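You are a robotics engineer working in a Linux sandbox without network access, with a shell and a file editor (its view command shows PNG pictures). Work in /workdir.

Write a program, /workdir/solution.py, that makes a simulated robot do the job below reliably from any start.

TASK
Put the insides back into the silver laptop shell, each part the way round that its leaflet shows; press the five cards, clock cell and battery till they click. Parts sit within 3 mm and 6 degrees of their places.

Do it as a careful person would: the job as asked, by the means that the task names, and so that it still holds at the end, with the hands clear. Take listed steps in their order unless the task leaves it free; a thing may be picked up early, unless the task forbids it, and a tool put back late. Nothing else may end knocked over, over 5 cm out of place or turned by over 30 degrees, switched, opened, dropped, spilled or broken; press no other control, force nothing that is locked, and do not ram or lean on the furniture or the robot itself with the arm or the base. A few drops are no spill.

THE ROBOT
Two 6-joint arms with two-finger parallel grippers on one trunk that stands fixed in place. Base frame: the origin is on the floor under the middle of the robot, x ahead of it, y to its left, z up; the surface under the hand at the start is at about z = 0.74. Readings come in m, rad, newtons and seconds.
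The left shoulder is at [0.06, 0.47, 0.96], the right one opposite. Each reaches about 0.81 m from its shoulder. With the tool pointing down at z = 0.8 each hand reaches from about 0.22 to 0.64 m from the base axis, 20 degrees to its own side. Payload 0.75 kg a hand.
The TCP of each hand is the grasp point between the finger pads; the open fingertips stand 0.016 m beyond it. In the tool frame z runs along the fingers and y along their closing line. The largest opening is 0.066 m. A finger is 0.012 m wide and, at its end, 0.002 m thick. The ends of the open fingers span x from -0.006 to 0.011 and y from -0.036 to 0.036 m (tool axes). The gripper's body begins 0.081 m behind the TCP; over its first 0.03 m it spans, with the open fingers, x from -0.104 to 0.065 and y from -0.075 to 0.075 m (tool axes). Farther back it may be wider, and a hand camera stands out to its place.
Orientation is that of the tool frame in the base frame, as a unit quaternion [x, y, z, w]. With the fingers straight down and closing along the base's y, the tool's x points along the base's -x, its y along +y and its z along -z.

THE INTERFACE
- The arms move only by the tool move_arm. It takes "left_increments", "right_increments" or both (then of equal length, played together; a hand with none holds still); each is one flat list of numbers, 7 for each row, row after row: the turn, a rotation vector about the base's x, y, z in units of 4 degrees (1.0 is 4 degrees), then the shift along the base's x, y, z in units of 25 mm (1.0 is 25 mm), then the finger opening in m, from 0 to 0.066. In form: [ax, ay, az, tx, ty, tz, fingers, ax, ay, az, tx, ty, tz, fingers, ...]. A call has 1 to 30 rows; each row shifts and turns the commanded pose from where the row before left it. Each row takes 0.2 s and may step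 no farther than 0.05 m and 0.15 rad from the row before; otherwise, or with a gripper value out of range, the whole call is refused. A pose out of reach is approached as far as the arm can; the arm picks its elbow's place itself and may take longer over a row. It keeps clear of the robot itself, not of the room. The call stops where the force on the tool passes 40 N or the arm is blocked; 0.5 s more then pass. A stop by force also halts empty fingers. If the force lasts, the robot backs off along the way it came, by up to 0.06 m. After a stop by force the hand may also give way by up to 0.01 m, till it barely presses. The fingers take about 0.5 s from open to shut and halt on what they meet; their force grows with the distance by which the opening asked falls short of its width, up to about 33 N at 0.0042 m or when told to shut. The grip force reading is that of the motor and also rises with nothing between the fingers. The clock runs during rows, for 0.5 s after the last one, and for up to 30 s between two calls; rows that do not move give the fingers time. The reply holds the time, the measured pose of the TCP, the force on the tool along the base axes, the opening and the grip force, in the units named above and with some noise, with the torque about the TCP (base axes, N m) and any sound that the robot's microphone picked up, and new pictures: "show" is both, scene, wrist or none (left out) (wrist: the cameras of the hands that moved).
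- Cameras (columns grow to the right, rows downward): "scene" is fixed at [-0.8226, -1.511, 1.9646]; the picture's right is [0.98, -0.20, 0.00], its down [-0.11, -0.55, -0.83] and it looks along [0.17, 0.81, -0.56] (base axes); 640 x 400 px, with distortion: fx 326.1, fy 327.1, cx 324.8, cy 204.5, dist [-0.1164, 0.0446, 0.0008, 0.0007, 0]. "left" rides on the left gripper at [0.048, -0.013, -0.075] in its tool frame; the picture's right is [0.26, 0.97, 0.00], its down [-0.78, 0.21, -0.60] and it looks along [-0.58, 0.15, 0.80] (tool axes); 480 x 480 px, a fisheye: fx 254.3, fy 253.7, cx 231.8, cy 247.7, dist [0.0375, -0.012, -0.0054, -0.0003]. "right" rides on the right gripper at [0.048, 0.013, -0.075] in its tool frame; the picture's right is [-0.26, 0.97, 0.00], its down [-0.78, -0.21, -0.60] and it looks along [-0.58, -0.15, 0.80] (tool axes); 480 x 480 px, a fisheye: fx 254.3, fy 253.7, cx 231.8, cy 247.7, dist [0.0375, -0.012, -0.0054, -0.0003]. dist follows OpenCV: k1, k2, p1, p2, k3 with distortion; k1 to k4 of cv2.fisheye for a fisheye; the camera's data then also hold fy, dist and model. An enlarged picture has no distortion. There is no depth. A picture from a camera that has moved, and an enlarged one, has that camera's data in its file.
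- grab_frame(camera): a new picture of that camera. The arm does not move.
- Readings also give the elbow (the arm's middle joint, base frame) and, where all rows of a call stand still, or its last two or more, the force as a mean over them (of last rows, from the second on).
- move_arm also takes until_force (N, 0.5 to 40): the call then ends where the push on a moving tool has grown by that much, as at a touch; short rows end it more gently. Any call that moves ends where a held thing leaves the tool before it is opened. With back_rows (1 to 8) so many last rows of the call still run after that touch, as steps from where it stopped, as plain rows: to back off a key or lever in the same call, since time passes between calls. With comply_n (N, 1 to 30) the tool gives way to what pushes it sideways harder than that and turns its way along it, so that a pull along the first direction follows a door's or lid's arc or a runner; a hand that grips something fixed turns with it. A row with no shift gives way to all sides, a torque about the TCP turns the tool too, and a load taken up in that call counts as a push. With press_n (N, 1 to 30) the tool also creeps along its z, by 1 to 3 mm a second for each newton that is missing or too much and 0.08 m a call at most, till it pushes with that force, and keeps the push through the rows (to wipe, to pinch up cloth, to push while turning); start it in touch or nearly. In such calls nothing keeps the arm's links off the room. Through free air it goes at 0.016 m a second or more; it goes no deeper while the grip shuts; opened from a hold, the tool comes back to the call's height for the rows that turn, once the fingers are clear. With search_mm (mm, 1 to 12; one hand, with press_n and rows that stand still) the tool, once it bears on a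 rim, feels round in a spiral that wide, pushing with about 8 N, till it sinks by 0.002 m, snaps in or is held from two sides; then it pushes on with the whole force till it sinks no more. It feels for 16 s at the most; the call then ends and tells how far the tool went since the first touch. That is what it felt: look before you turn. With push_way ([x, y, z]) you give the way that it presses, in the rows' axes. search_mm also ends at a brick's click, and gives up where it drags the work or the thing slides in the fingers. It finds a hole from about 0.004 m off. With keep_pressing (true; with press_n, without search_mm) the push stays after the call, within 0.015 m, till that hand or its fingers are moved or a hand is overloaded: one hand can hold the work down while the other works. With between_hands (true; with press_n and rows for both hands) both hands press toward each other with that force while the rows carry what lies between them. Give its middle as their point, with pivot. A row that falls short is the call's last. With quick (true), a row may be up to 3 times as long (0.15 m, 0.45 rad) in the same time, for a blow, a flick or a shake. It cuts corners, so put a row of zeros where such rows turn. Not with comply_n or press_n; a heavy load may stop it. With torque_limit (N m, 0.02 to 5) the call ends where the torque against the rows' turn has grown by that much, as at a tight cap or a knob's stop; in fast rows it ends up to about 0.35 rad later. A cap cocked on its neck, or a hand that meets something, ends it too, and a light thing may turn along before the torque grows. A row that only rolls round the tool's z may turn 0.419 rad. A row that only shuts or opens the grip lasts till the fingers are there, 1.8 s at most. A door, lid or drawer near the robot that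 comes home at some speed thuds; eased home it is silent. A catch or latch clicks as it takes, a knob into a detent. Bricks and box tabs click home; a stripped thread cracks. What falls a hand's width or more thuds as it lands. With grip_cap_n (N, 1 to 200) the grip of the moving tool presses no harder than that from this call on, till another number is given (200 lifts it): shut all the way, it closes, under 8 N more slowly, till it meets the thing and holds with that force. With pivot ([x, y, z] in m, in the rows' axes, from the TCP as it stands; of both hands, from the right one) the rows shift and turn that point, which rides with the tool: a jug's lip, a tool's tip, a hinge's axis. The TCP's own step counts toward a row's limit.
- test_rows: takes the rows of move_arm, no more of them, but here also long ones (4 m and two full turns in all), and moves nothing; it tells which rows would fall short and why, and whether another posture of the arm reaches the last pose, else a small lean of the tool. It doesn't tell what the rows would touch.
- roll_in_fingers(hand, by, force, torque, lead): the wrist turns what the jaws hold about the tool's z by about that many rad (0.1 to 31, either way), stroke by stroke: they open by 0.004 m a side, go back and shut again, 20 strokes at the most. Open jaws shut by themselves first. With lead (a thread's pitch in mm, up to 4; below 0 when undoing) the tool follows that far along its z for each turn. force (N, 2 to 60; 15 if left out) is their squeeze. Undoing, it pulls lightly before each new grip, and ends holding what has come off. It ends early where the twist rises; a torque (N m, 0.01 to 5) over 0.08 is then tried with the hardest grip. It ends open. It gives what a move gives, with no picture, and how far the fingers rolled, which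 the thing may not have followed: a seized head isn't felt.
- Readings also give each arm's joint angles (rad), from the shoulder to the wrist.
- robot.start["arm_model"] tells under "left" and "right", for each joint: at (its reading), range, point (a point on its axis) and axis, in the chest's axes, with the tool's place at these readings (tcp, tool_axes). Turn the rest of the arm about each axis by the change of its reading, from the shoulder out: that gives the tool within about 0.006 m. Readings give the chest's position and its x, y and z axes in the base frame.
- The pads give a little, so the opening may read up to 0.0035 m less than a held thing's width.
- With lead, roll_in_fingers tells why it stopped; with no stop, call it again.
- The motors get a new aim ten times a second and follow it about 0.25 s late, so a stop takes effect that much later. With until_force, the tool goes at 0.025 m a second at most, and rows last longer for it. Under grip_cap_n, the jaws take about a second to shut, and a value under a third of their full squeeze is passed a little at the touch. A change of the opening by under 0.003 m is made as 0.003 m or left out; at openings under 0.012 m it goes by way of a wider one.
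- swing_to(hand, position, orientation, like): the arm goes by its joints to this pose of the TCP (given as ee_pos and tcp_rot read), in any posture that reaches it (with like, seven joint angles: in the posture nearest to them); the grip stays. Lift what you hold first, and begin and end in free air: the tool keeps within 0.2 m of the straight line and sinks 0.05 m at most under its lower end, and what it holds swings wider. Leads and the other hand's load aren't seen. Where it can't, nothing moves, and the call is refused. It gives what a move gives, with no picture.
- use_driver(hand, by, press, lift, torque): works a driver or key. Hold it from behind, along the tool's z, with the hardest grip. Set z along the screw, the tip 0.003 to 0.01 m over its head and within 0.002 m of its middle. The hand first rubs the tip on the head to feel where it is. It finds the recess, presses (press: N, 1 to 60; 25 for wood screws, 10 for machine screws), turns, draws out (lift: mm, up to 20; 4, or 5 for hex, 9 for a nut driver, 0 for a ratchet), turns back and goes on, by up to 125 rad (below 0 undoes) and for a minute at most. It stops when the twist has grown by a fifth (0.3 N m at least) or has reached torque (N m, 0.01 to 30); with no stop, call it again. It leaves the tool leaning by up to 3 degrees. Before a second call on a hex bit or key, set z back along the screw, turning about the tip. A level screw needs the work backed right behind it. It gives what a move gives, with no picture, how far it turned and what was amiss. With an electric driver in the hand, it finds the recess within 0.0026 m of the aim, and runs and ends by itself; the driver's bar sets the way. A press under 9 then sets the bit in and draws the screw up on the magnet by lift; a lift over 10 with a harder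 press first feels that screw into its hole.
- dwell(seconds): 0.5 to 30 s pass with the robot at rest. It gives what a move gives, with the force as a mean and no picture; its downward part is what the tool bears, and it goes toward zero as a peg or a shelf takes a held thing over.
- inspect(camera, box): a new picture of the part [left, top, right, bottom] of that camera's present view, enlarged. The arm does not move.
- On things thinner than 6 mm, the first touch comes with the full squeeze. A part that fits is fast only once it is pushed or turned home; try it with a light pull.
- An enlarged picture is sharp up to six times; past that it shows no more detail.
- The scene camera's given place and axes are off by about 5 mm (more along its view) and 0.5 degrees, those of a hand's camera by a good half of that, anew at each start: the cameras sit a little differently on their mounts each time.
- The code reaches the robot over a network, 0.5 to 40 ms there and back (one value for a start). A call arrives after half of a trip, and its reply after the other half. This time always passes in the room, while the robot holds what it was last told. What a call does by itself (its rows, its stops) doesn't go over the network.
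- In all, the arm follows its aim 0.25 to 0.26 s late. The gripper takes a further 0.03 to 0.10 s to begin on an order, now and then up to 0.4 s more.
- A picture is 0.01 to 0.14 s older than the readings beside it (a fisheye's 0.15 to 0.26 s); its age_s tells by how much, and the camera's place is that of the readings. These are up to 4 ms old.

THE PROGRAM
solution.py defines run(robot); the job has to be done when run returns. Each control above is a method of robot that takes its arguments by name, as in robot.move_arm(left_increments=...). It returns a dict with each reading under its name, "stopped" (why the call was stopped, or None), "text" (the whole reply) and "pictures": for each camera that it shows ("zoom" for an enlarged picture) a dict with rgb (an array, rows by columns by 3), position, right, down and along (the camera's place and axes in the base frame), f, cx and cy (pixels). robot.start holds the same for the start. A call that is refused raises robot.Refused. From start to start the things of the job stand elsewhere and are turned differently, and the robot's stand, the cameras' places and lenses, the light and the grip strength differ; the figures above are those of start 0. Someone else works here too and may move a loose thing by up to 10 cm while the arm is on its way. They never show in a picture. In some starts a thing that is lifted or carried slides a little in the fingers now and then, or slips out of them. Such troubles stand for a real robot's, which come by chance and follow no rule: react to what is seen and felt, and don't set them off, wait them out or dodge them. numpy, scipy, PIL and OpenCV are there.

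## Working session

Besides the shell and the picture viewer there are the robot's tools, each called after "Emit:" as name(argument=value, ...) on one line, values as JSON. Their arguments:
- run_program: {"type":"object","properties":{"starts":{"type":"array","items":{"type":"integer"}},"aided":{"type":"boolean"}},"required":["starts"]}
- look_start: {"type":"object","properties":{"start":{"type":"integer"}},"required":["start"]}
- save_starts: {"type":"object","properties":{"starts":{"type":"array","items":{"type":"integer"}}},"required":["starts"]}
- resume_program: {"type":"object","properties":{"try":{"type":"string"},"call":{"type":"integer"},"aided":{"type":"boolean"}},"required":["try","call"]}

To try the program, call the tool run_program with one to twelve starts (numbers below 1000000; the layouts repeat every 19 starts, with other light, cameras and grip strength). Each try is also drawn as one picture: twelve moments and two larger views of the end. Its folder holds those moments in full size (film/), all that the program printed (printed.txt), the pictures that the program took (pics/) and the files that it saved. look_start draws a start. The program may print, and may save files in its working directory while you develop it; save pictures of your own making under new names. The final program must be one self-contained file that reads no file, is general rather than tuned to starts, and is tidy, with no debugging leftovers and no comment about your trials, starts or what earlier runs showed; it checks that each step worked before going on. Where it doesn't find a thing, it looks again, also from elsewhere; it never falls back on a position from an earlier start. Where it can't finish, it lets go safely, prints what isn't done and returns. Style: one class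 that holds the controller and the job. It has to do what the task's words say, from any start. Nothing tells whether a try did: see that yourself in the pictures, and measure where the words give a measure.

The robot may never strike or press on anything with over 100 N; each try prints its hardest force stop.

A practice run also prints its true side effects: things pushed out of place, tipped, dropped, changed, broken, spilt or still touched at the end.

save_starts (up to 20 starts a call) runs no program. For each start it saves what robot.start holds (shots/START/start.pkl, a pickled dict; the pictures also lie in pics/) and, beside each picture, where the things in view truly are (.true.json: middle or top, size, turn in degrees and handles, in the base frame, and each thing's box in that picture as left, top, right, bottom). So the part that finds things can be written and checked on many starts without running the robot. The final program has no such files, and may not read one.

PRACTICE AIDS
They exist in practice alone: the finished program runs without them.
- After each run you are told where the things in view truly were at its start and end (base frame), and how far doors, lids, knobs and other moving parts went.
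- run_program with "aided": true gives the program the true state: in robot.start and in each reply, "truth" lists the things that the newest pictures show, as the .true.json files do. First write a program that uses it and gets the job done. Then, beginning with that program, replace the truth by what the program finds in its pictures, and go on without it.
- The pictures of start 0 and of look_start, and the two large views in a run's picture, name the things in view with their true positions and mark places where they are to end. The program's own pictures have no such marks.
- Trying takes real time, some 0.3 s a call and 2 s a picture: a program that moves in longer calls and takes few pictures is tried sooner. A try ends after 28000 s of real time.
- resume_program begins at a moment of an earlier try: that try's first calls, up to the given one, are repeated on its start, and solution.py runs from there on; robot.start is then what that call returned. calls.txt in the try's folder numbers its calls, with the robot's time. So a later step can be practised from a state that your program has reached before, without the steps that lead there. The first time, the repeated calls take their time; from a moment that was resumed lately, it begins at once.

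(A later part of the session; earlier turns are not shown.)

```bash
cd /workdir && wc -l src/*.py && cat src/a_geom.py src/b_models.py
```

```text
   144 src/a_geom.py
   358 src/b_models.py
   320 src/c_vision.py
   250 src/m_motion.py
   102 src/n_look.py
   120 src/o_find.py
    99 src/p_plan.py
   381 src/q_handle.py
   208 src/r_plates.py
    91 src/z_job.py
  2073 total
from contextlib import suppress
from functools import cache
from heapq import heappop, heappush
from itertools import pairwise, product
from types import SimpleNamespace

import cv2
import numpy as np
from numpy.lib.stride_tricks import sliding_window_view
from scipy.ndimage import gaussian_filter1d
from scipy.optimize import least_squares
from scipy.spatial.transform import Rotation

MM = 1e-3
DEG = np.pi / 180
UP = np.array([0., 0., 1.])


def turn(vector):
    return cv2.Rodrigues(np.asarray(vector, float))[0]


def turn_vector(matrix):
    return Rotation.from_matrix(matrix[:3, :3]).as_rotvec()


def pose(position=(0, 0, 0), rotation=None):
    matrix = np.eye(4)
    matrix[:3, 3] = position
    if rotation is not None:
        matrix[:3, :3] = rotation
    return matrix


def flat(x, y, z, yaw=0.):
    return pose((x, y, z), turn(UP * yaw))


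def inverse(matrix):
    return pose(-matrix[:3, 3] @ matrix[:3, :3], matrix[:3, :3].T)


def apply(matrix, points):
    """Points moved by a pose, or by each of many poses."""
    origin = matrix[:3, 3] if matrix.ndim == 2 else matrix[..., None, :3, 3]
    return np.asarray(points) @ np.swapaxes(matrix[..., :3, :3], -1, -2) + origin


def shifted(matrix, shift):
    return pose(matrix[:3, 3] + shift, matrix[:3, :3])


def nudged(matrix, step):
    """The pose moved by a shift and a turn about its own origin, both in the outer axes."""
    return pose(matrix[:3, 3] + step[:3], turn(step[3:]) @ matrix[:3, :3])


def squared(matrix):
    """A pose rid of the rounding errors of many products."""
    return pose(matrix[:3, 3], turn(turn_vector(matrix)))


def difference(goal, start):
    return np.r_[goal[:3, 3] - start[:3, 3], turn_vector(goal[:3, :3] @ start[:3, :3].T)]


def yaw_of(matrix):
    return np.arctan2(matrix[1, 0] - matrix[0, 1], matrix[0, 0] + matrix[1, 1])


def wrap(angle):
    return (angle + np.pi) % (2 * np.pi) - np.pi


def norm(vector):
    return np.linalg.norm(vector, axis=-1)


def unit(vector):
    return vector / np.maximum(norm(vector), 1e-12)[..., None]


def tool_axes(heading, lean=0., roll=0.):
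    """Tool rotation: fingers down, leaning toward `heading`, closing across it."""
    return turn(UP * heading) @ turn([0, -lean, 0]) @ turn([roll, 0, 0]) @ np.diag([-1., 1., -1.])


# Arm geometry. Joint angles are those of the right arm; the left arm's are mirrored on reading.
HANDS = ('left', 'right')
SHOULDER = {'left': np.array([.06, .47, .96]), 'right': np.array([.06, -.47, .96])}
MIRROR = {'left': np.array([-1, 1, 1, -1, 1, -1]), 'right': np.ones(6)}
UPPER_ARM, CRANK, FOREARM, HAND = np.hypot(.3, .06), np.arctan2(.06, .3), .3, .1995
LOW = np.array([-1.9, -1.815, CRANK + .23, -2.5, .18, -3.054])
HIGH = np.array([1.9, 1.222, 3.107, 2.5, 2.199, 3.054])
FLANGE = np.array([[0., 0, 1], [0, 1, 0], [-1, 0, 0]])


def forward(hand, q):
    """Tool pose and Jacobian at the joint angles q."""
    waist = turn([0, 0, q[0]])
    elbow = SHOULDER[hand] + UPPER_ARM * waist @ [np.sin(q[1] + CRANK), 0, np.cos(q[1] + CRANK)]
    forearm = waist @ turn([0, q[1] + q[2] - np.pi / 2, 0])
    wrist = elbow + FOREARM * forearm[:, 0]
    palm = forearm @ turn([q[3], 0, 0]) @ turn([0, q[4], 0])
    tcp = wrist + HAND * palm[:, 0]
    axes = np.array([UP, waist[:, 1], waist[:, 1], forearm[:, 0], palm[:, 1], palm[:, 0]])
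    points = np.array([SHOULDER[hand], SHOULDER[hand], elbow, wrist, wrist, wrist])
    jacobian = np.vstack([np.cross(axes, tcp - points).T, axes.T])
    return pose(tcp, palm @ turn([q[5], 0, 0]) @ FLANGE), jacobian


def backward(hand, tool, near=None):
    """Joint angles of one or many tool poses, with the wrist bent down (or as at `near`); NaN beyond reach."""
    x, y, z = np.moveaxis(tool[..., :3, 3] - HAND * tool[..., :3, 2] - SHOULDER[hand], -1, 0)
    bend = (x * x + y * y + z * z - UPPER_ARM ** 2 - FOREARM ** 2) / (2 * UPPER_ARM * FOREARM)
    bend = np.arccos(np.where(np.abs(bend) <= 1, bend, np.nan))
    waist = np.arctan2(y, x)
    upper = np.arctan2(np.hypot(x, y), z) - np.arctan2(FOREARM * np.sin(bend), UPPER_ARM + FOREARM * np.cos(bend))
    along = np.stack([np.sin(upper + bend) * np.cos(waist), np.sin(upper + bend) * np.sin(waist), np.cos(upper + bend)], -1)
    across = np.stack([-np.sin(waist), np.cos(waist), 0 * waist], -1)
    rest = np.stack([along, across, np.cross(along, across)], -2) @ tool[..., :3, :3] @ FLANGE.T
    q = np.stack([waist, upper - CRANK, bend + CRANK, np.arctan2(rest[..., 1, 0], -rest[..., 2, 0]),
                  np.arccos(np.clip(rest[..., 0, 0], -1, 1)), np.arctan2(rest[..., 0, 1], rest[..., 0, 2])], -1)
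    if near is not None and abs(wrap(q[3] - near[3])) > np.pi / 2 and q[4] + near[4] < .8:
        q[3:] = wrap(q[3] + np.pi), -q[4], wrap(q[5] + np.pi)
    return q


def leeway(q):
    """How far joint angles stay from their limits and from a stretched elbow or wrist; negative beyond."""
    return np.nan_to_num(np.minimum(q - LOW, HIGH - q).min(-1), nan=-1)


STIFFNESS = np.array([43., 265, 227, 78, 37, 10.4])


def slack(hand, q):
    """Where the joints' aims lie from their angles: the sag, and half the width of the friction band."""
    tool, jacobian = forward(hand, q)
    lever = np.cross(tool[:3, 2], jacobian[3:].T)[:, 2]
    forearm = np.sin(q[1] + q[2])
    shoulder = 15 * np.sin(q[1] + CRANK) + 12 * forearm + 5 * lever[1]
    sag = -np.array([0, shoulder, 10 * forearm + 3 * lever[2], 0, 4 * lever[4], 0])
    return sag * 1e-3, np.array([3.8, 1.5 + .44 * abs(shoulder), 5, 1.5, 1, 4]) * 1e-3
# What the things look like: upright prisms, in mm, each in its own frame with z = 0 at its underside.
COLOURS = {
    'soot': (27, 27, 26), 'black': (58, 58, 57), 'grey': (127, 125, 123), 'silver': (159, 155, 148), 'steel': (162, 167, 169),
    'metal': (182, 181, 174), 'chrome': (211, 208, 203), 'white': (228, 227, 223), 'cream': (224, 220, 196),
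    'brass': (160, 156, 132), 'tan': (125, 110, 95), 'gold': (175, 150, 85), 'yellow': (232, 193, 62), 'copper': (165, 101, 60), 'red': (152, 78, 75),
    'rose': (161, 71, 92), 'pink': (209, 154, 161), 'green': (68, 115, 76), 'blue': (70, 101, 142), 'mat': (82, 115, 142),
    'slate': (112, 114, 116)}


def prism(points, low, high, colour):
    return [SimpleNamespace(outline=np.array(points, float) * MM, low=low * MM, high=high * MM, colour=colour)]


def box(x, y, length, width, low, high, colour, radius=0):
    angles = (np.arange(4)[:, None] + ([.1, .5, .9] if radius else [.5])).ravel() * np.pi / 2
    rays = np.c_[np.cos(angles), np.sin(angles)]
    return prism((x, y) + np.sign(rays) * (length / 2 - radius, width / 2 - radius) + rays * radius, low, high, colour)


def oval(x, y, length, width, low, high, colour):
    angles = np.arange(24) * np.pi / 12
    return prism(np.c_[x + np.cos(angles) * length / 2, y + np.sin(angles) * width / 2], low, high, colour)


def disc(x, y, diameter, low, high, colour):
    return oval(x, y, diameter, diameter, low, high, colour)


def bar(start, end, width, low, high, colour):
    along = unit(np.subtract(end, start, dtype=float)) * width / 2
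    across = np.array([-along[1], along[0]])
    return prism([start - across, end - across, end + across, start + across], low, high, colour)


def pocket(x, y, length, width, arm, thick, low, high, colour):
    """Four corner brackets round an opening."""
    return join(box(x + i * (length + thick - arm) / 2, y + j * (width + thick) / 2, arm + thick, thick, low, high, colour)
                + box(x + i * (length + thick) / 2, y + j * (width - arm) / 2, thick, arm, low, high, colour)
                for i in SIDES for j in SIDES)


def level(solid, z):
    return np.c_[solid.outline, np.full(len(solid.outline), z)]


def corners(solids):
    return np.vstack([level(solid, z) for solid in solids for z in (solid.low, solid.high)])


def moved(solids, place):
    return join(prism(apply(place, level(solid, 0))[:, :2] / MM, *(place[2, 3] + np.array([solid.low, solid.high])) / MM, solid.colour)
                for solid in solids)


def join(groups):
    return [solid for group in groups for solid in group]


SIDES = (-1, 1)
SHAPES = {
    'shell': (
        box(0, 0, 370, 245, 1, 4, 'silver')
        + box(0, 121.3, 370, 2.4, 4, 15.5, 'steel') + box(-183.8, 0, 2.4, 245, 4, 15.5, 'steel')
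        + box(-28, -121.3, 314, 2.4, 4, 15.5, 'steel') + box(165, -121.3, 40, 2.4, 4, 15.5, 'steel')
        + box(183.8, 94.7, 2.4, 55.6, 4, 15.5, 'steel')
        + join(disc(x, y, 8, 4, 7.8, 'black') + disc(x, y, 4.8, 7.8, 7.8, 'gold') for x, y in (
            (-88, 58.8), (-30, 31.8), (43, 58.8), (27, 21.8), (-40.1, -35.2), (27, -66.2), (-40.1, -88.2), (-88, -110.2)))
        + join(disc(x, y, 8, 4, 7.8, 'black') + disc(x, y, 3.4, 7.8, 13, 'gold') for x, y in ((-88, -8.2), (43, -110.2)))
        + join(disc(-105, y, 3.5, 4, 14.7, 'gold') for y in (54.8, 8.8))
        + join(box(i * 162.5, 96.1, 36.8, 38.6, 4, 9.8, 'black') + pocket(i * 122, 96, 25.2, 39.2, 6, 2.1, 4, 9.4, 'black')
               + join(disc(i * 151, 96.1 + j * 12, 3.3, 9.8, 15.5, 'gold') for j in SIDES) for i in SIDES)
        + pocket(0, 94.8, 205.4, 45.3, 10, 2.1, 4, 12.3, 'black') + box(50, 70.1, 25.3, 3.7, 4, 11.8, 'black')
        + pocket(-143, -66.2, 71.2, 101.2, 10, 2.3, 4, 9.5, 'black') + box(-143, -12.5, 40, 5.8, 4, 10.8, 'black')
        + pocket(92, -92.1, 61.2, 43.2, 6, 2.2, 4, 8.3, 'black')
        + pocket(164, -92.1, 27.2, 43.2, 6, 2.2, 4, 8.3, 'black')
        + pocket(136.6, -108.2, 13.3, 17.3, 3.2, 2, 4, 8.7, 'black')
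        + join(box(118.1, 1.9 + j * 64.8, 123.4, 2.3, 4, 11.2, 'black') + box(63, 1.9 + j * 64.8, 14, 2.3, 11.2, 17.5, 'black')
               + box(63, 1.9 + j * 62.5, 14, 7, 17.5, 19, 'metal') for j in SIDES)
        + box(54.2, 1.9, 4.4, 43.7, 4, 13.6, 'black')),
    'board': (
        box(0, -.1, 145, 183, 0, 1.8, 'blue') + box(0, 0, 26, 26, 1.8, 16, 'soot')
        + join(disc(x, y, 9.1, 1.8, 1.8, 'copper') + disc(x, y, 4.6, 1.8, 1.8, 'blue') for x, y in ((-65.5, 17.2), (65.5, -85)))
        + box(-35.5, 57.4, 42.2, 42.2, 1.8, 5.1, 'rose') + pocket(-35.5, 57.4, 36.2, 36.2, 5.2, 2.2, 5.1, 7.2, 'rose')
        + join(disc(-35.5, 57.4 + j * 27, 8, 1.8, 8.2, 'grey') + disc(-35.5, 57.4 + j * 27, 2.8, 8.2, 15, 'grey') for j in SIDES)
        + join(box(x, y, length - 5, width - 5, 1.8, 5.1, 'black') + pocket(x, y, length + .8, width + .8, 3.9, 2.3, 1.8, 7.9, 'cream')
               + box(x - length / 2 - 2.6, y, 4.4, width - 9, 1.8, 5.6, 'white') for x, y, length, width in (
                   (6.7, 57.4, 22, 42), (49.8, 47.5, 30, 68), (49.8, -40.8, 30, 68), (-41.5, -16.8, 30, 27), (-41.5, -63, 26, 22)))
        + disc(2.7, -63, 25.3, 1.8, 4.5, 'cream') + box(2.7, -63, 3.8, 11.8, 4.5, 4.5, 'gold')
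        + join(disc(2.7 + i * 8.3, -63 + j * 8.3, 2.4, 4.5, 7.5, 'cream') for i in SIDES for j in SIDES)
        + join(box(x, y, 6.8, 6.8, 1.8, 5.1, 'grey') for x, y in ((-65.5, 63.5), (-65.5, 51.5), (-65.5, 39.5), (-47.5, 17.3)))),
    'chip': (
        box(0, 0, 34.8, 34.8, 0, 1.4, 'green') + box(0, 0, 12.5, 11, 1.4, 1.6, 'grey') + box(-1, 14, 16, 5, 1.4, 1.4, 'black')
        + box(-4, -15.2, 3, 3, 1.4, 1.4, 'white') + prism([(-16.7, 16.7), (-16.7, 14.2), (-14.2, 16.7)], 1.4, 1.4, 'gold')),
    'memory': (
        box(0, 0, 30, 68, 0, 1.4, 'green') + box(-13.3, 0, 3, 63, 1.4, 1.4, 'gold')
        + join(box(3, j * y, 13.8, 12, 1.4, 2.8, 'black') for y in (8, 24) for j in SIDES) + box(4, 0, 9.1, 34.2, 2.8, 2.8, 'white')),
    'storage': (
        box(0, 0, 22, 42, 0, 1.4, 'black') + box(-9.3, 0, 3, 37, 1.4, 1.4, 'gold')
        + box(2, 0, 14, 36, 1.4, 3, 'black') + box(2, 0, 10.1, 33.1, 3, 3, 'white')),
    'modem': (
        box(0, 0, 26, 22, 0, 1.4, 'red') + box(-11.3, 0, 3, 17, 1.4, 1.4, 'gold')
        + box(2, 0, 18, 16, 1.4, 3, 'black') + box(2, 0, 14.1, 13.2, 3, 3, 'white')),
    'radio': (
        box(0, 0, 30, 27, 0, 1.4, 'green') + box(-13.3, 0, 3, 22, 1.4, 1.4, 'gold') + box(2, 0, 21.8, 20.8, 1.4, 3, 'chrome')),
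    'cell': disc(0, 0, 20, 0, 3.2, 'metal'),
    'blower': (
        box(0, 0, 60, 60, 0, 10, 'black', 5) + disc(-2, 0, 17.3, 10, 10, 'white') + box(-27, 0, 5, 50.4, 10, 10, 'yellow')),
    'reader': (
        box(0, 0, 60, 42, 0, 1.4, 'green') + box(0, -4, 53.8, 32.8, 1.4, 8, 'chrome') + box(12, 16.8, 22, 4.8, 1.4, 4.4, 'cream')
        + join(box(x, -4, 4.8, 13.8, 8, 8, 'black') for x in (-16, 0, 16))),
    'port': (
        box(0, 0, 26, 42, 0, 1.4, 'green') + box(-9, 0, 4, 16, 1.4, 4.2, 'cream')
        + join(box(5, j * 10, 15, 14, 1.4, 8, 'chrome') for j in SIDES)),
    'jack': box(0, 0, 12, 16, 0, 14.4, 'yellow', 1) + box(0, -5, 9, 3.9, 15, 15, 'black'),
    'speaker': box(0, 0, 24, 38, 0, 11.4, 'black', 3.3) + box(0, 0, 9.1, 19.1, 12.3, 12.3, 'chrome', 4.4),
    'hinge': (
        box(0, 0, 34, 38, 0, 2, 'brass', 3) + join(disc(-10, j * 12, 5, 2, 2, 'black') for j in SIDES)
        + box(1.5, 0, 15, 7.8, 9, 9, 'tan') + box(3, 0, 3.8, 11.8, 2, 12.6, 'brass') + box(12, 0, 5.3, 11.3, 6, 51.9, 'steel')),
    'caddy': (
        box(0, 0, 70, 100, 0, 9, 'black') + box(0, -2, 69, 95.2, 9.4, 9.4, 'chrome') + box(0, 48, 36, 3.2, 9, 9, 'gold')
        + disc(0, 31, 15.7, 9.4, 9.4, 'grey') + disc(0, 31, 12.8, 9.4, 9.4, 'chrome') + box(0, -12, 56, 58, 9.4, 9.4, 'white')),
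    'drive': (
        box(1.3, 0, 126, 125.5, 0, 13, 'steel') + box(-63, 0, 2.8, 128, 0, 13.5, 'black') + box(3.4, 0, 62, 46, 13, 13, 'white')),
    'upright caddy': box(-.3, 0, 8.8, 100, 0, 70, 'black') + box(4.4, -2, .6, 95.2, .5, 69.5, 'chrome'),
    'upright drive': box(0, 0, 13, 125.5, 0, 126, 'steel') + box(0, 0, 13.5, 128, 126, 128.7, 'black'),
    'battery': (
        box(0, 0, 204, 44.3, 0, 16, 'black', 4) + box(-24.2, 0, 84.3, 28.2, 18, 18, 'white') + box(50.8, -18, 26, 5.2, 18, 18, 'yellow')),
    'pipe': (
        box(-59, -1, 15, 60, 0, 11.5, 'copper') + box(56, 0, 28, 28, 7.5, 10.5, 'copper') + box(56, 0, 13.7, 66, 10.5, 11.8, 'steel')
        + join(disc(56, j * 27, 4.4, 11.8, 11.8, 'black') for j in SIDES)
        + join(bar(start, end, 7.7, 11.5, 14.2, 'copper') for start, end in pairwise(
            ((-59, -30.4), (-59, 20.8), (-51, 28), (-.6, 28), (9.1, 21.3), (23.1, 4.1), (34, 0), (69, 0))))),
}
FINGER = MM * np.array([(5, .2, 0), (-5, .2, 0), (5, 2, 0), (-5, 2, 0), (-40, 9, -95), (-40, 46, -95), (23, 9, -95), (23, 46, -95)])


def fingers(tip, gap, margin=0.):
    """The corners of both fingers."""
    grown = (FINGER[:, None] + margin * np.array([(1, 1, 1), (1, -1, 1), (-1, -1, 1), (-1, 1, 1)])).reshape(-1, 3)
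    return [apply(tip, (grown + (0, gap / 2, 0)) * (1, side, 1)) for side in SIDES]


def finger_skin():
    """Points on the surface of one finger, close together at its end."""
    rings = []
    for depth in (0, 2, 5, 9, 14, 20, 28, 38, 50, 62, 80):
        across = np.linspace(-5 - .37 * depth, 5 + .19 * depth + 4 * (depth > 40), 7)
        inner, outer = .2 + .1 * depth, 2 + .45 * depth
        rings += [(x, y, -depth) for x in across for y in (inner, outer)] + [(x, (inner + outer) / 2, -depth) for x in across[[0, -1]]]
    return MM * np.array(rings)


SKIN = finger_skin()
BODY = MM * np.array([(x, y, z) for x in np.linspace(-107, 62, 7) for y in np.linspace(-75, 75, 5) for z in (-97, -127)])


def gripper(gap):
    return np.vstack([(SKIN + (0, gap / 2, 0)) * (1, side, 1) for side in SIDES] + [BODY])


def clearance(points, things, most=.012):
    """The least distance, up to `most`, from each set of points to the things."""
    flat_points = points.reshape(-1, 3)
    least = np.full(len(flat_points), most)
    for thing in things:
        hull = apply(thing.pose, corners(thing.solids))
        near = np.flatnonzero(np.all((flat_points < hull.max(0) + most) & (flat_points > hull.min(0) - (most, most, 1)), 1))
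        local = apply(inverse(thing.pose), flat_points[near])
        for solid in thing.solids if len(near) else []:
            close = np.all((local[:, :2] > solid.outline.min(0) - most) & (local[:, :2] < solid.outline.max(0) + most), 1)
            close &= local[:, 2] < solid.high + most
            normals = unit(np.roll(solid.outline, -1, 0) - solid.outline) @ [[0, -1], [1, 0]]
            aside = (local[close, :2] @ normals.T - (solid.outline * normals).sum(1)).max(1)
            least[near[close]] = np.minimum(least[near[close]], np.maximum(aside, local[close, 2] - solid.high))
    return least.reshape(points.shape[:-1]).min(-1)


# The leaflet's steps: each part, what it sits on, and its place there (x, y, z in mm, turn in degrees).
STEPS = (
    ('blower', 'shell', -128, 31.8, 4, 0), ('jack', 'shell', 136.6, -108.2, 4, 0), ('board', 'shell', -22.5, -25.3, 7.8, 0),
    ('chip', 'board', -35.5, 57.4, 5.6, 0), ('pipe', 'board', -91.5, 57.4, -2, 0),
    ('memory', 'board', 49.8, 47.5, 5.1, 0), ('memory', 'board', 49.8, -40.8, 5.1, 0), ('cell', 'board', 2.7, -63, 4.5, 0),
    ('modem', 'board', -41.5, -63, 5.1, 0), ('radio', 'board', -41.5, -16.8, 5.1, 0), ('storage', 'board', 6.7, 57.4, 5.1, 0),
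    ('port', 'shell', 164, -92.1, 4, 0), ('reader', 'shell', 92, -92.1, 4, 0),
    ('caddy', 'shell', -143, -66.2, 4, 0), ('drive', 'shell', 120.7, 1.9, 4, 180),
    ('speaker', 'shell', -122, 96, 4, 0), ('speaker', 'shell', 122, 96, 4, 0), ('battery', 'shell', 0, 94.8, 4, 0),
    ('hinge', 'shell', -161, 96.1, 9.8, 180), ('hinge', 'shell', 161, 96.1, 9.8, 0))
CARDS = ('memory', 'storage', 'modem', 'radio')
THIN = (*CARDS, 'chip', 'cell')
CLICKING = (*CARDS, 'cell', 'battery')
UNDER = {**dict.fromkeys(THIN, ['board']), 'pipe': ['blower', 'chip']}
EQUAL_TURNS = {'speaker': (0, 180), 'cell': range(0, 360, 15)}
PEDESTAL = .0135

# The two hinges differ only in the mottling of their plates: this is the right one's less the left one's, along one side, 2 mm a cell.
MOTTLING = np.array([[int(digit) - 4 for digit in row] for row in (
    '344344346434445', '223344357643456', '654465324653335', '555564113653213', '235455125564334')])

# Where to pinch each part: x, y, the closing line's direction, the width there, the fingertips' height, and a cost.
PINCHES = {
    'blower': [(0, y, 0, 60, 3, abs(y) / 20) for y in (-10, 0, 10)] + [(x, 0, 90, 60, 3, abs(x) / 20) for x in (-10, 0, 10)],
    'jack': [(0, 0, 0, 12, 6.5, 0), (0, 0, 90, 16, 6.5, .2)],
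    'board': [(0, 0, 0, 26, 5, 0), (0, 0, 90, 26, 5, 0)],
    'chip': [(0, 0, 0, 34.8, -.6, 0), (0, 0, 90, 34.8, -.6, .2)],
    'pipe': [(-20, 28, 90, 7.7, 9.5, .2), (-10, 28, 90, 7.7, 9.5, 0), (16, 12.7, 39, 7.7, 9.5, .3)],
    'memory': [(0, y, 0, 30, -.3, abs(y) / 20) for y in (-12, 0, 12)],
    'storage': [(0, 0, 0, 22, -.3, .6), (0, 0, 90, 42, -.3, 0)],
    'modem': [(0, 0, 0, 26, -.3, .6), (0, 0, 90, 22, -.3, 0)],
    'radio': [(0, 0, 0, 30, -.3, .6), (0, 0, 90, 27, -.3, 0)],
    'cell': [(0, 0, direction, 20, .3, 0) for direction in range(0, 180, 30)],
    'port': [(5, 0, 90, 34, 2.5, 0), (5, -10, 0, 15, 4.6, .8), (5, 10, 0, 15, 4.6, .8)],
    'reader': [(0, -4, 0, 53.8, 2.5, .2), (-8, -4, 90, 32.8, 2.5, 0)],
    'speaker': [(0, 0, 0, 24, 4, 0), (0, 0, 90, 38, 6, .1), (0, 0, 0, 24, 6, .2)],
    'battery': [(x, 0, 90, 44, z, abs(x) / 20 + (z < 7)) for x in (-20, -10, 0, 10, 20) for z in (2, 9.5)],
    'hinge': [(12, 0, 0, 6, 25, 0), (12, 0, 90, 12, 25, .2)],
    'upright caddy': [(0, 0, 0, 9.4, 48, 0)],
    'upright drive': [(0, 0, 0, 13, 104, 0)],
}
TOWING = {'battery': [(x, 0, 90, 44, 9.5, .5) for x in (-90, -70, -45, 45, 70, 90)]}

# The squeeze in N, the height of what guides a part into its place, and how far above its place it may be let go.
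HANDLING = {kind: SimpleNamespace(squeeze=squeeze, rim=rim * MM, drop=drop * MM) for kinds, squeeze, rim, drop in (
    (CARDS, 12, 2.8, 1.6), (['chip'], 12, 1.8, 1.2), (['cell'], 10, 3, 1.3), (['blower'], 20, 10.7, 0), (['board'], 200, 5.2, 0),
    (['pipe'], 20, 6, 0), (['jack', 'port', 'reader'], 15, 4.7, 0), (['speaker'], 25, 5.7, 0), (['hinge'], 15, 5.7, 0),
    (['battery'], 200, 8.3, 4.5), (['upright caddy'], 200, 5.5, 1.8), (['upright drive'], 200, 7.2, 1.8)) for kind in kinds}

# A small part that slips out of the fingers may land on its back, where it shows no marks, and the jack also on a side.
FALLEN = {'fallen ' + kind: kind for kind in (*THIN, 'blower', 'port', 'reader', 'speaker', 'jack')}
SHAPES.update({name: moved(SHAPES[kind][:1], flat(0, 0, max(solid.high for solid in SHAPES[kind]) - SHAPES[kind][0].high))
               for name, kind in FALLEN.items()})
SHAPES.update({'sidelong jack': box(0, 0, 14.4, 16, 0, 12, 'yellow', 1), 'endwise jack': box(0, 0, 14.4, 12, 0, 16, 'yellow', 1)})
FALLEN.update({'sidelong jack': 'jack', 'endwise jack': 'jack'})
HANDLING.update({name: HANDLING[kind] for name, kind in FALLEN.items()})
PINCHES.update({
    name: [(*np.roll((end * max(0, size[axis] / 2 - 9), 0), axis), 90 - 90 * axis, size[1 - axis], -.3 if kind in THIN else 4, 0)
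           for size in [np.ptp(SHAPES[name][0].outline, axis=0) / MM] for axis in (0, 1) for end in SIDES]
    for name, kind in FALLEN.items()})


def footprint(solids, spacing=.008):
    """Points all over the underside of a shape's hull."""
    hull = cv2.convexHull(np.float32(corners(solids)[:, :2]))
    rim = [np.linspace(a, b, int(norm(b - a) / spacing * 2) + 1, endpoint=False) for a, b in pairwise([*hull[:, 0], hull[0, 0]])]
    inner = [(x, y) for x in np.arange(-.12, .12, spacing) for y in np.arange(-.12, .12, spacing)
             if cv2.pointPolygonTest(hull, (x, y), False) > 0]
    return np.pad(np.vstack([*rim, inner]), ((0, 0), (0, 1)))


def ways(kind, tips, widths, costs, rough=False):
    """Grips in a part's own frame: fingertip poses, widths, costs and the points of the just opened gripper."""
    points = [apply(tip, gripper(width + 3 * MM)) + UP * HANDLING[kind].drop for tip, width in zip(tips, widths)]
    return SimpleNamespace(tips=np.array(tips), widths=np.array(widths), costs=np.array(costs), points=np.array(points),
                           rough=np.full(len(tips), rough))


@cache
def grips(kind, rough=False):
    """All ways to pinch a part. Rough ones may be askew to its sides, too flat for the camera or, to tow it, far off its middle."""
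    found, pinches, askew = [], PINCHES[kind] + TOWING.get(kind, []) * rough, (-30, -15, 0, 15, 30) if rough else (0,)
    pad = MM * np.array([(x, 0, -depth) for x in np.linspace(-5, 5, 21) for depth in np.arange(0, 3, .5)])
    for (x, y, direction, width, height, cost), skew, side, lean in product(pinches, askew, SIDES, range(-36, 55 if rough else 37, 6)):
        top = max(solid.high for solid in SHAPES[kind] if cv2.pointPolygonTest(np.float32(solid.outline), (x * MM, y * MM), True) > -.004)
        axes = tool_axes((direction + skew + 90 * side) * DEG, lean * DEG)
        points = pad @ axes.T
        z = height * MM - points[:, 2].min()
        middle = points[points[:, 2] + z < top].mean(0)
        width = width / np.cos(skew * DEG) + 14 * abs(np.tan(skew * DEG))
        found.append((pose((x * MM - middle[0], y * MM - middle[1], z), axes), width * MM, cost + (lean / 50) ** 2 + abs(skew) / (3 if kind in TOWING else 10)))
    room = clearance(ways(kind, *zip(*found)).points, [SimpleNamespace(solids=SHAPES[kind], pose=np.eye(4))])
    return ways(kind, *zip(*(way for way, free in zip(found, room) if free > .3 * MM and way[1] < .062)), rough)


# The caddy and the drive are wider than the fingers open. Each is pushed till its foot, its +x end, meets the shell, is tipped up
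# there, taken by its faces, set on its foot at a slant some way short of its place, lowered, and nudged home.
PLATES = {'caddy': MM * np.array([70, 100, 9.4]), 'drive': MM * np.array([128.7, 127, 13.2])}
SHORT = {'caddy': .0065, 'drive': .026}
SLANT = 45 * DEG


def tipped(kind, angle):
    """A plate tipped up about the lower edge of its foot."""
    foot = flat(PLATES[kind][0] / 2, 0, 0)
    return foot @ pose(rotation=turn([0, angle, 0])) @ inverse(foot)


def upright(kind):
    """The frame of a plate's upright shape in its own."""
    return pose(PLATES[kind] * (.5, 0, .5), turn([0, -np.pi / 2, 0]))


def halves(kind, side):
    """Half a plate's length and width when it is pushed toward one of its four sides, and the opening to push it with."""
    length, width = PLATES[kind][side % 2] / 2, PLATES[kind][1 - side % 2] / 2
    return length, width, np.minimum(2 * width - .018, .066)


@cache
def pushers(kind, heights, shut):
    """Poses of fingertips that push along x on a plate's edge at x = 0, some mm above its underside, and their costs.
    Open fingers push side by side, shut ones with the back of one of them."""
    tips, costs, ridges = [], [], np.linspace(FINGER[[2, 3]], FINGER[[7, 5]], 200).reshape(-1, 3)
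    for height, heading, lean in product(heights, np.radians((90, -90) if shut else (0, 180)), range(-24, 49, 12)):
        axes = tool_axes(heading, lean * DEG)
        points = np.vstack([ridges, ridges * (1, -1, 1)]) @ axes.T
        z = height * MM - points[:, 2].min()
        points = points[points[:, 2] + z < PLATES[kind][2]]
        tips.append(pose((-points[:, 0].max(), -points[:, 1].mean(), z), axes))
        costs.append(((lean - 12 * np.cos(heading)) / 30) ** 2 + (height - heights[0]) / 2)
    return np.array(tips), np.array(costs)


def lever_point(kind, angle, height):
    """Where a point on a plate's rear end gets to when the plate is tipped up with its foot against a stop."""
    length, _, thickness = PLATES[kind]
    return apply(tipped(kind, angle), (-length / 2, 0, height)) - (thickness * np.sin(angle), 0, 0)


@cache
def levers(kind, step):
    """Ways for the open fingers to tip a plate up by the pad of one of them, the tool rolling along for part of the way."""
    paths, costs = [], []
    for side, lean, follow in product(SIDES, (0, 15, 30, -15), (50, 40, 30)):
        paths.append([])
        for angle in np.radians(np.arange(0, 91, step)):
            axes = turn([0, min(angle, follow * DEG) - 14 * DEG, 0]) @ tool_axes(side * np.pi / 2, lean * DEG)
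            point = lever_point(kind, angle, .003 + .005 * abs(np.sin(lean * DEG)))
            paths[-1].append(pose(point - side * axes[:, 1] * .033, axes))
        costs.append(abs(lean) / 20 + (50 - follow) / 10)
    return np.array(paths), np.array(costs)


def twist(starts, ends):
    """The steady motion between places (x + i y, yaw) in the plane: the way in the mover's own axes, and the turn."""
    angle = wrap((ends - starts)[..., 1].real)
    return (ends - starts)[..., 0] * np.exp(-1j * (starts[..., 1] + angle / 2)) / np.sinc(angle / 2 / np.pi), angle


def glide(start, way, angle, shares):
    """The positions and headings, as complex numbers, at shares of a steady motion."""
    way, angle = way[..., None] * shares, angle[..., None] * shares
    return start[0] + way * np.exp(1j * (start[1] + angle / 2)) * np.sinc(angle / 2 / np.pi), np.exp(1j * (start[1] + angle))


def level_poses(positions, headings, z):
    matrices = np.tile(flat(0, 0, z), (len(positions), 1, 1))
    for column, values in ((0, headings), (1, 1j * headings), (3, positions)):
        matrices[:, 0, column], matrices[:, 1, column] = values.real, values.imag
    return matrices


def thrust(kind, way, angle):
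    """How to push a plate through steady motions: toward which side, where across it, and how near that comes to slipping."""
    side = np.rint(np.angle(way) / np.pi * 2).astype(int) % 4
    way = way / 1j ** side + 1e-9
    length, width, gap = halves(kind, side)
    across = -((length ** 2 + width ** 2 / 3) * angle + length * way.imag) / way.real
    play = width - gap / 2 - .007
    return side, np.clip(across, -play, play), np.maximum(np.abs(way.imag) / (.005 + .1 * way.real), np.abs(across) / (width - .012))
```

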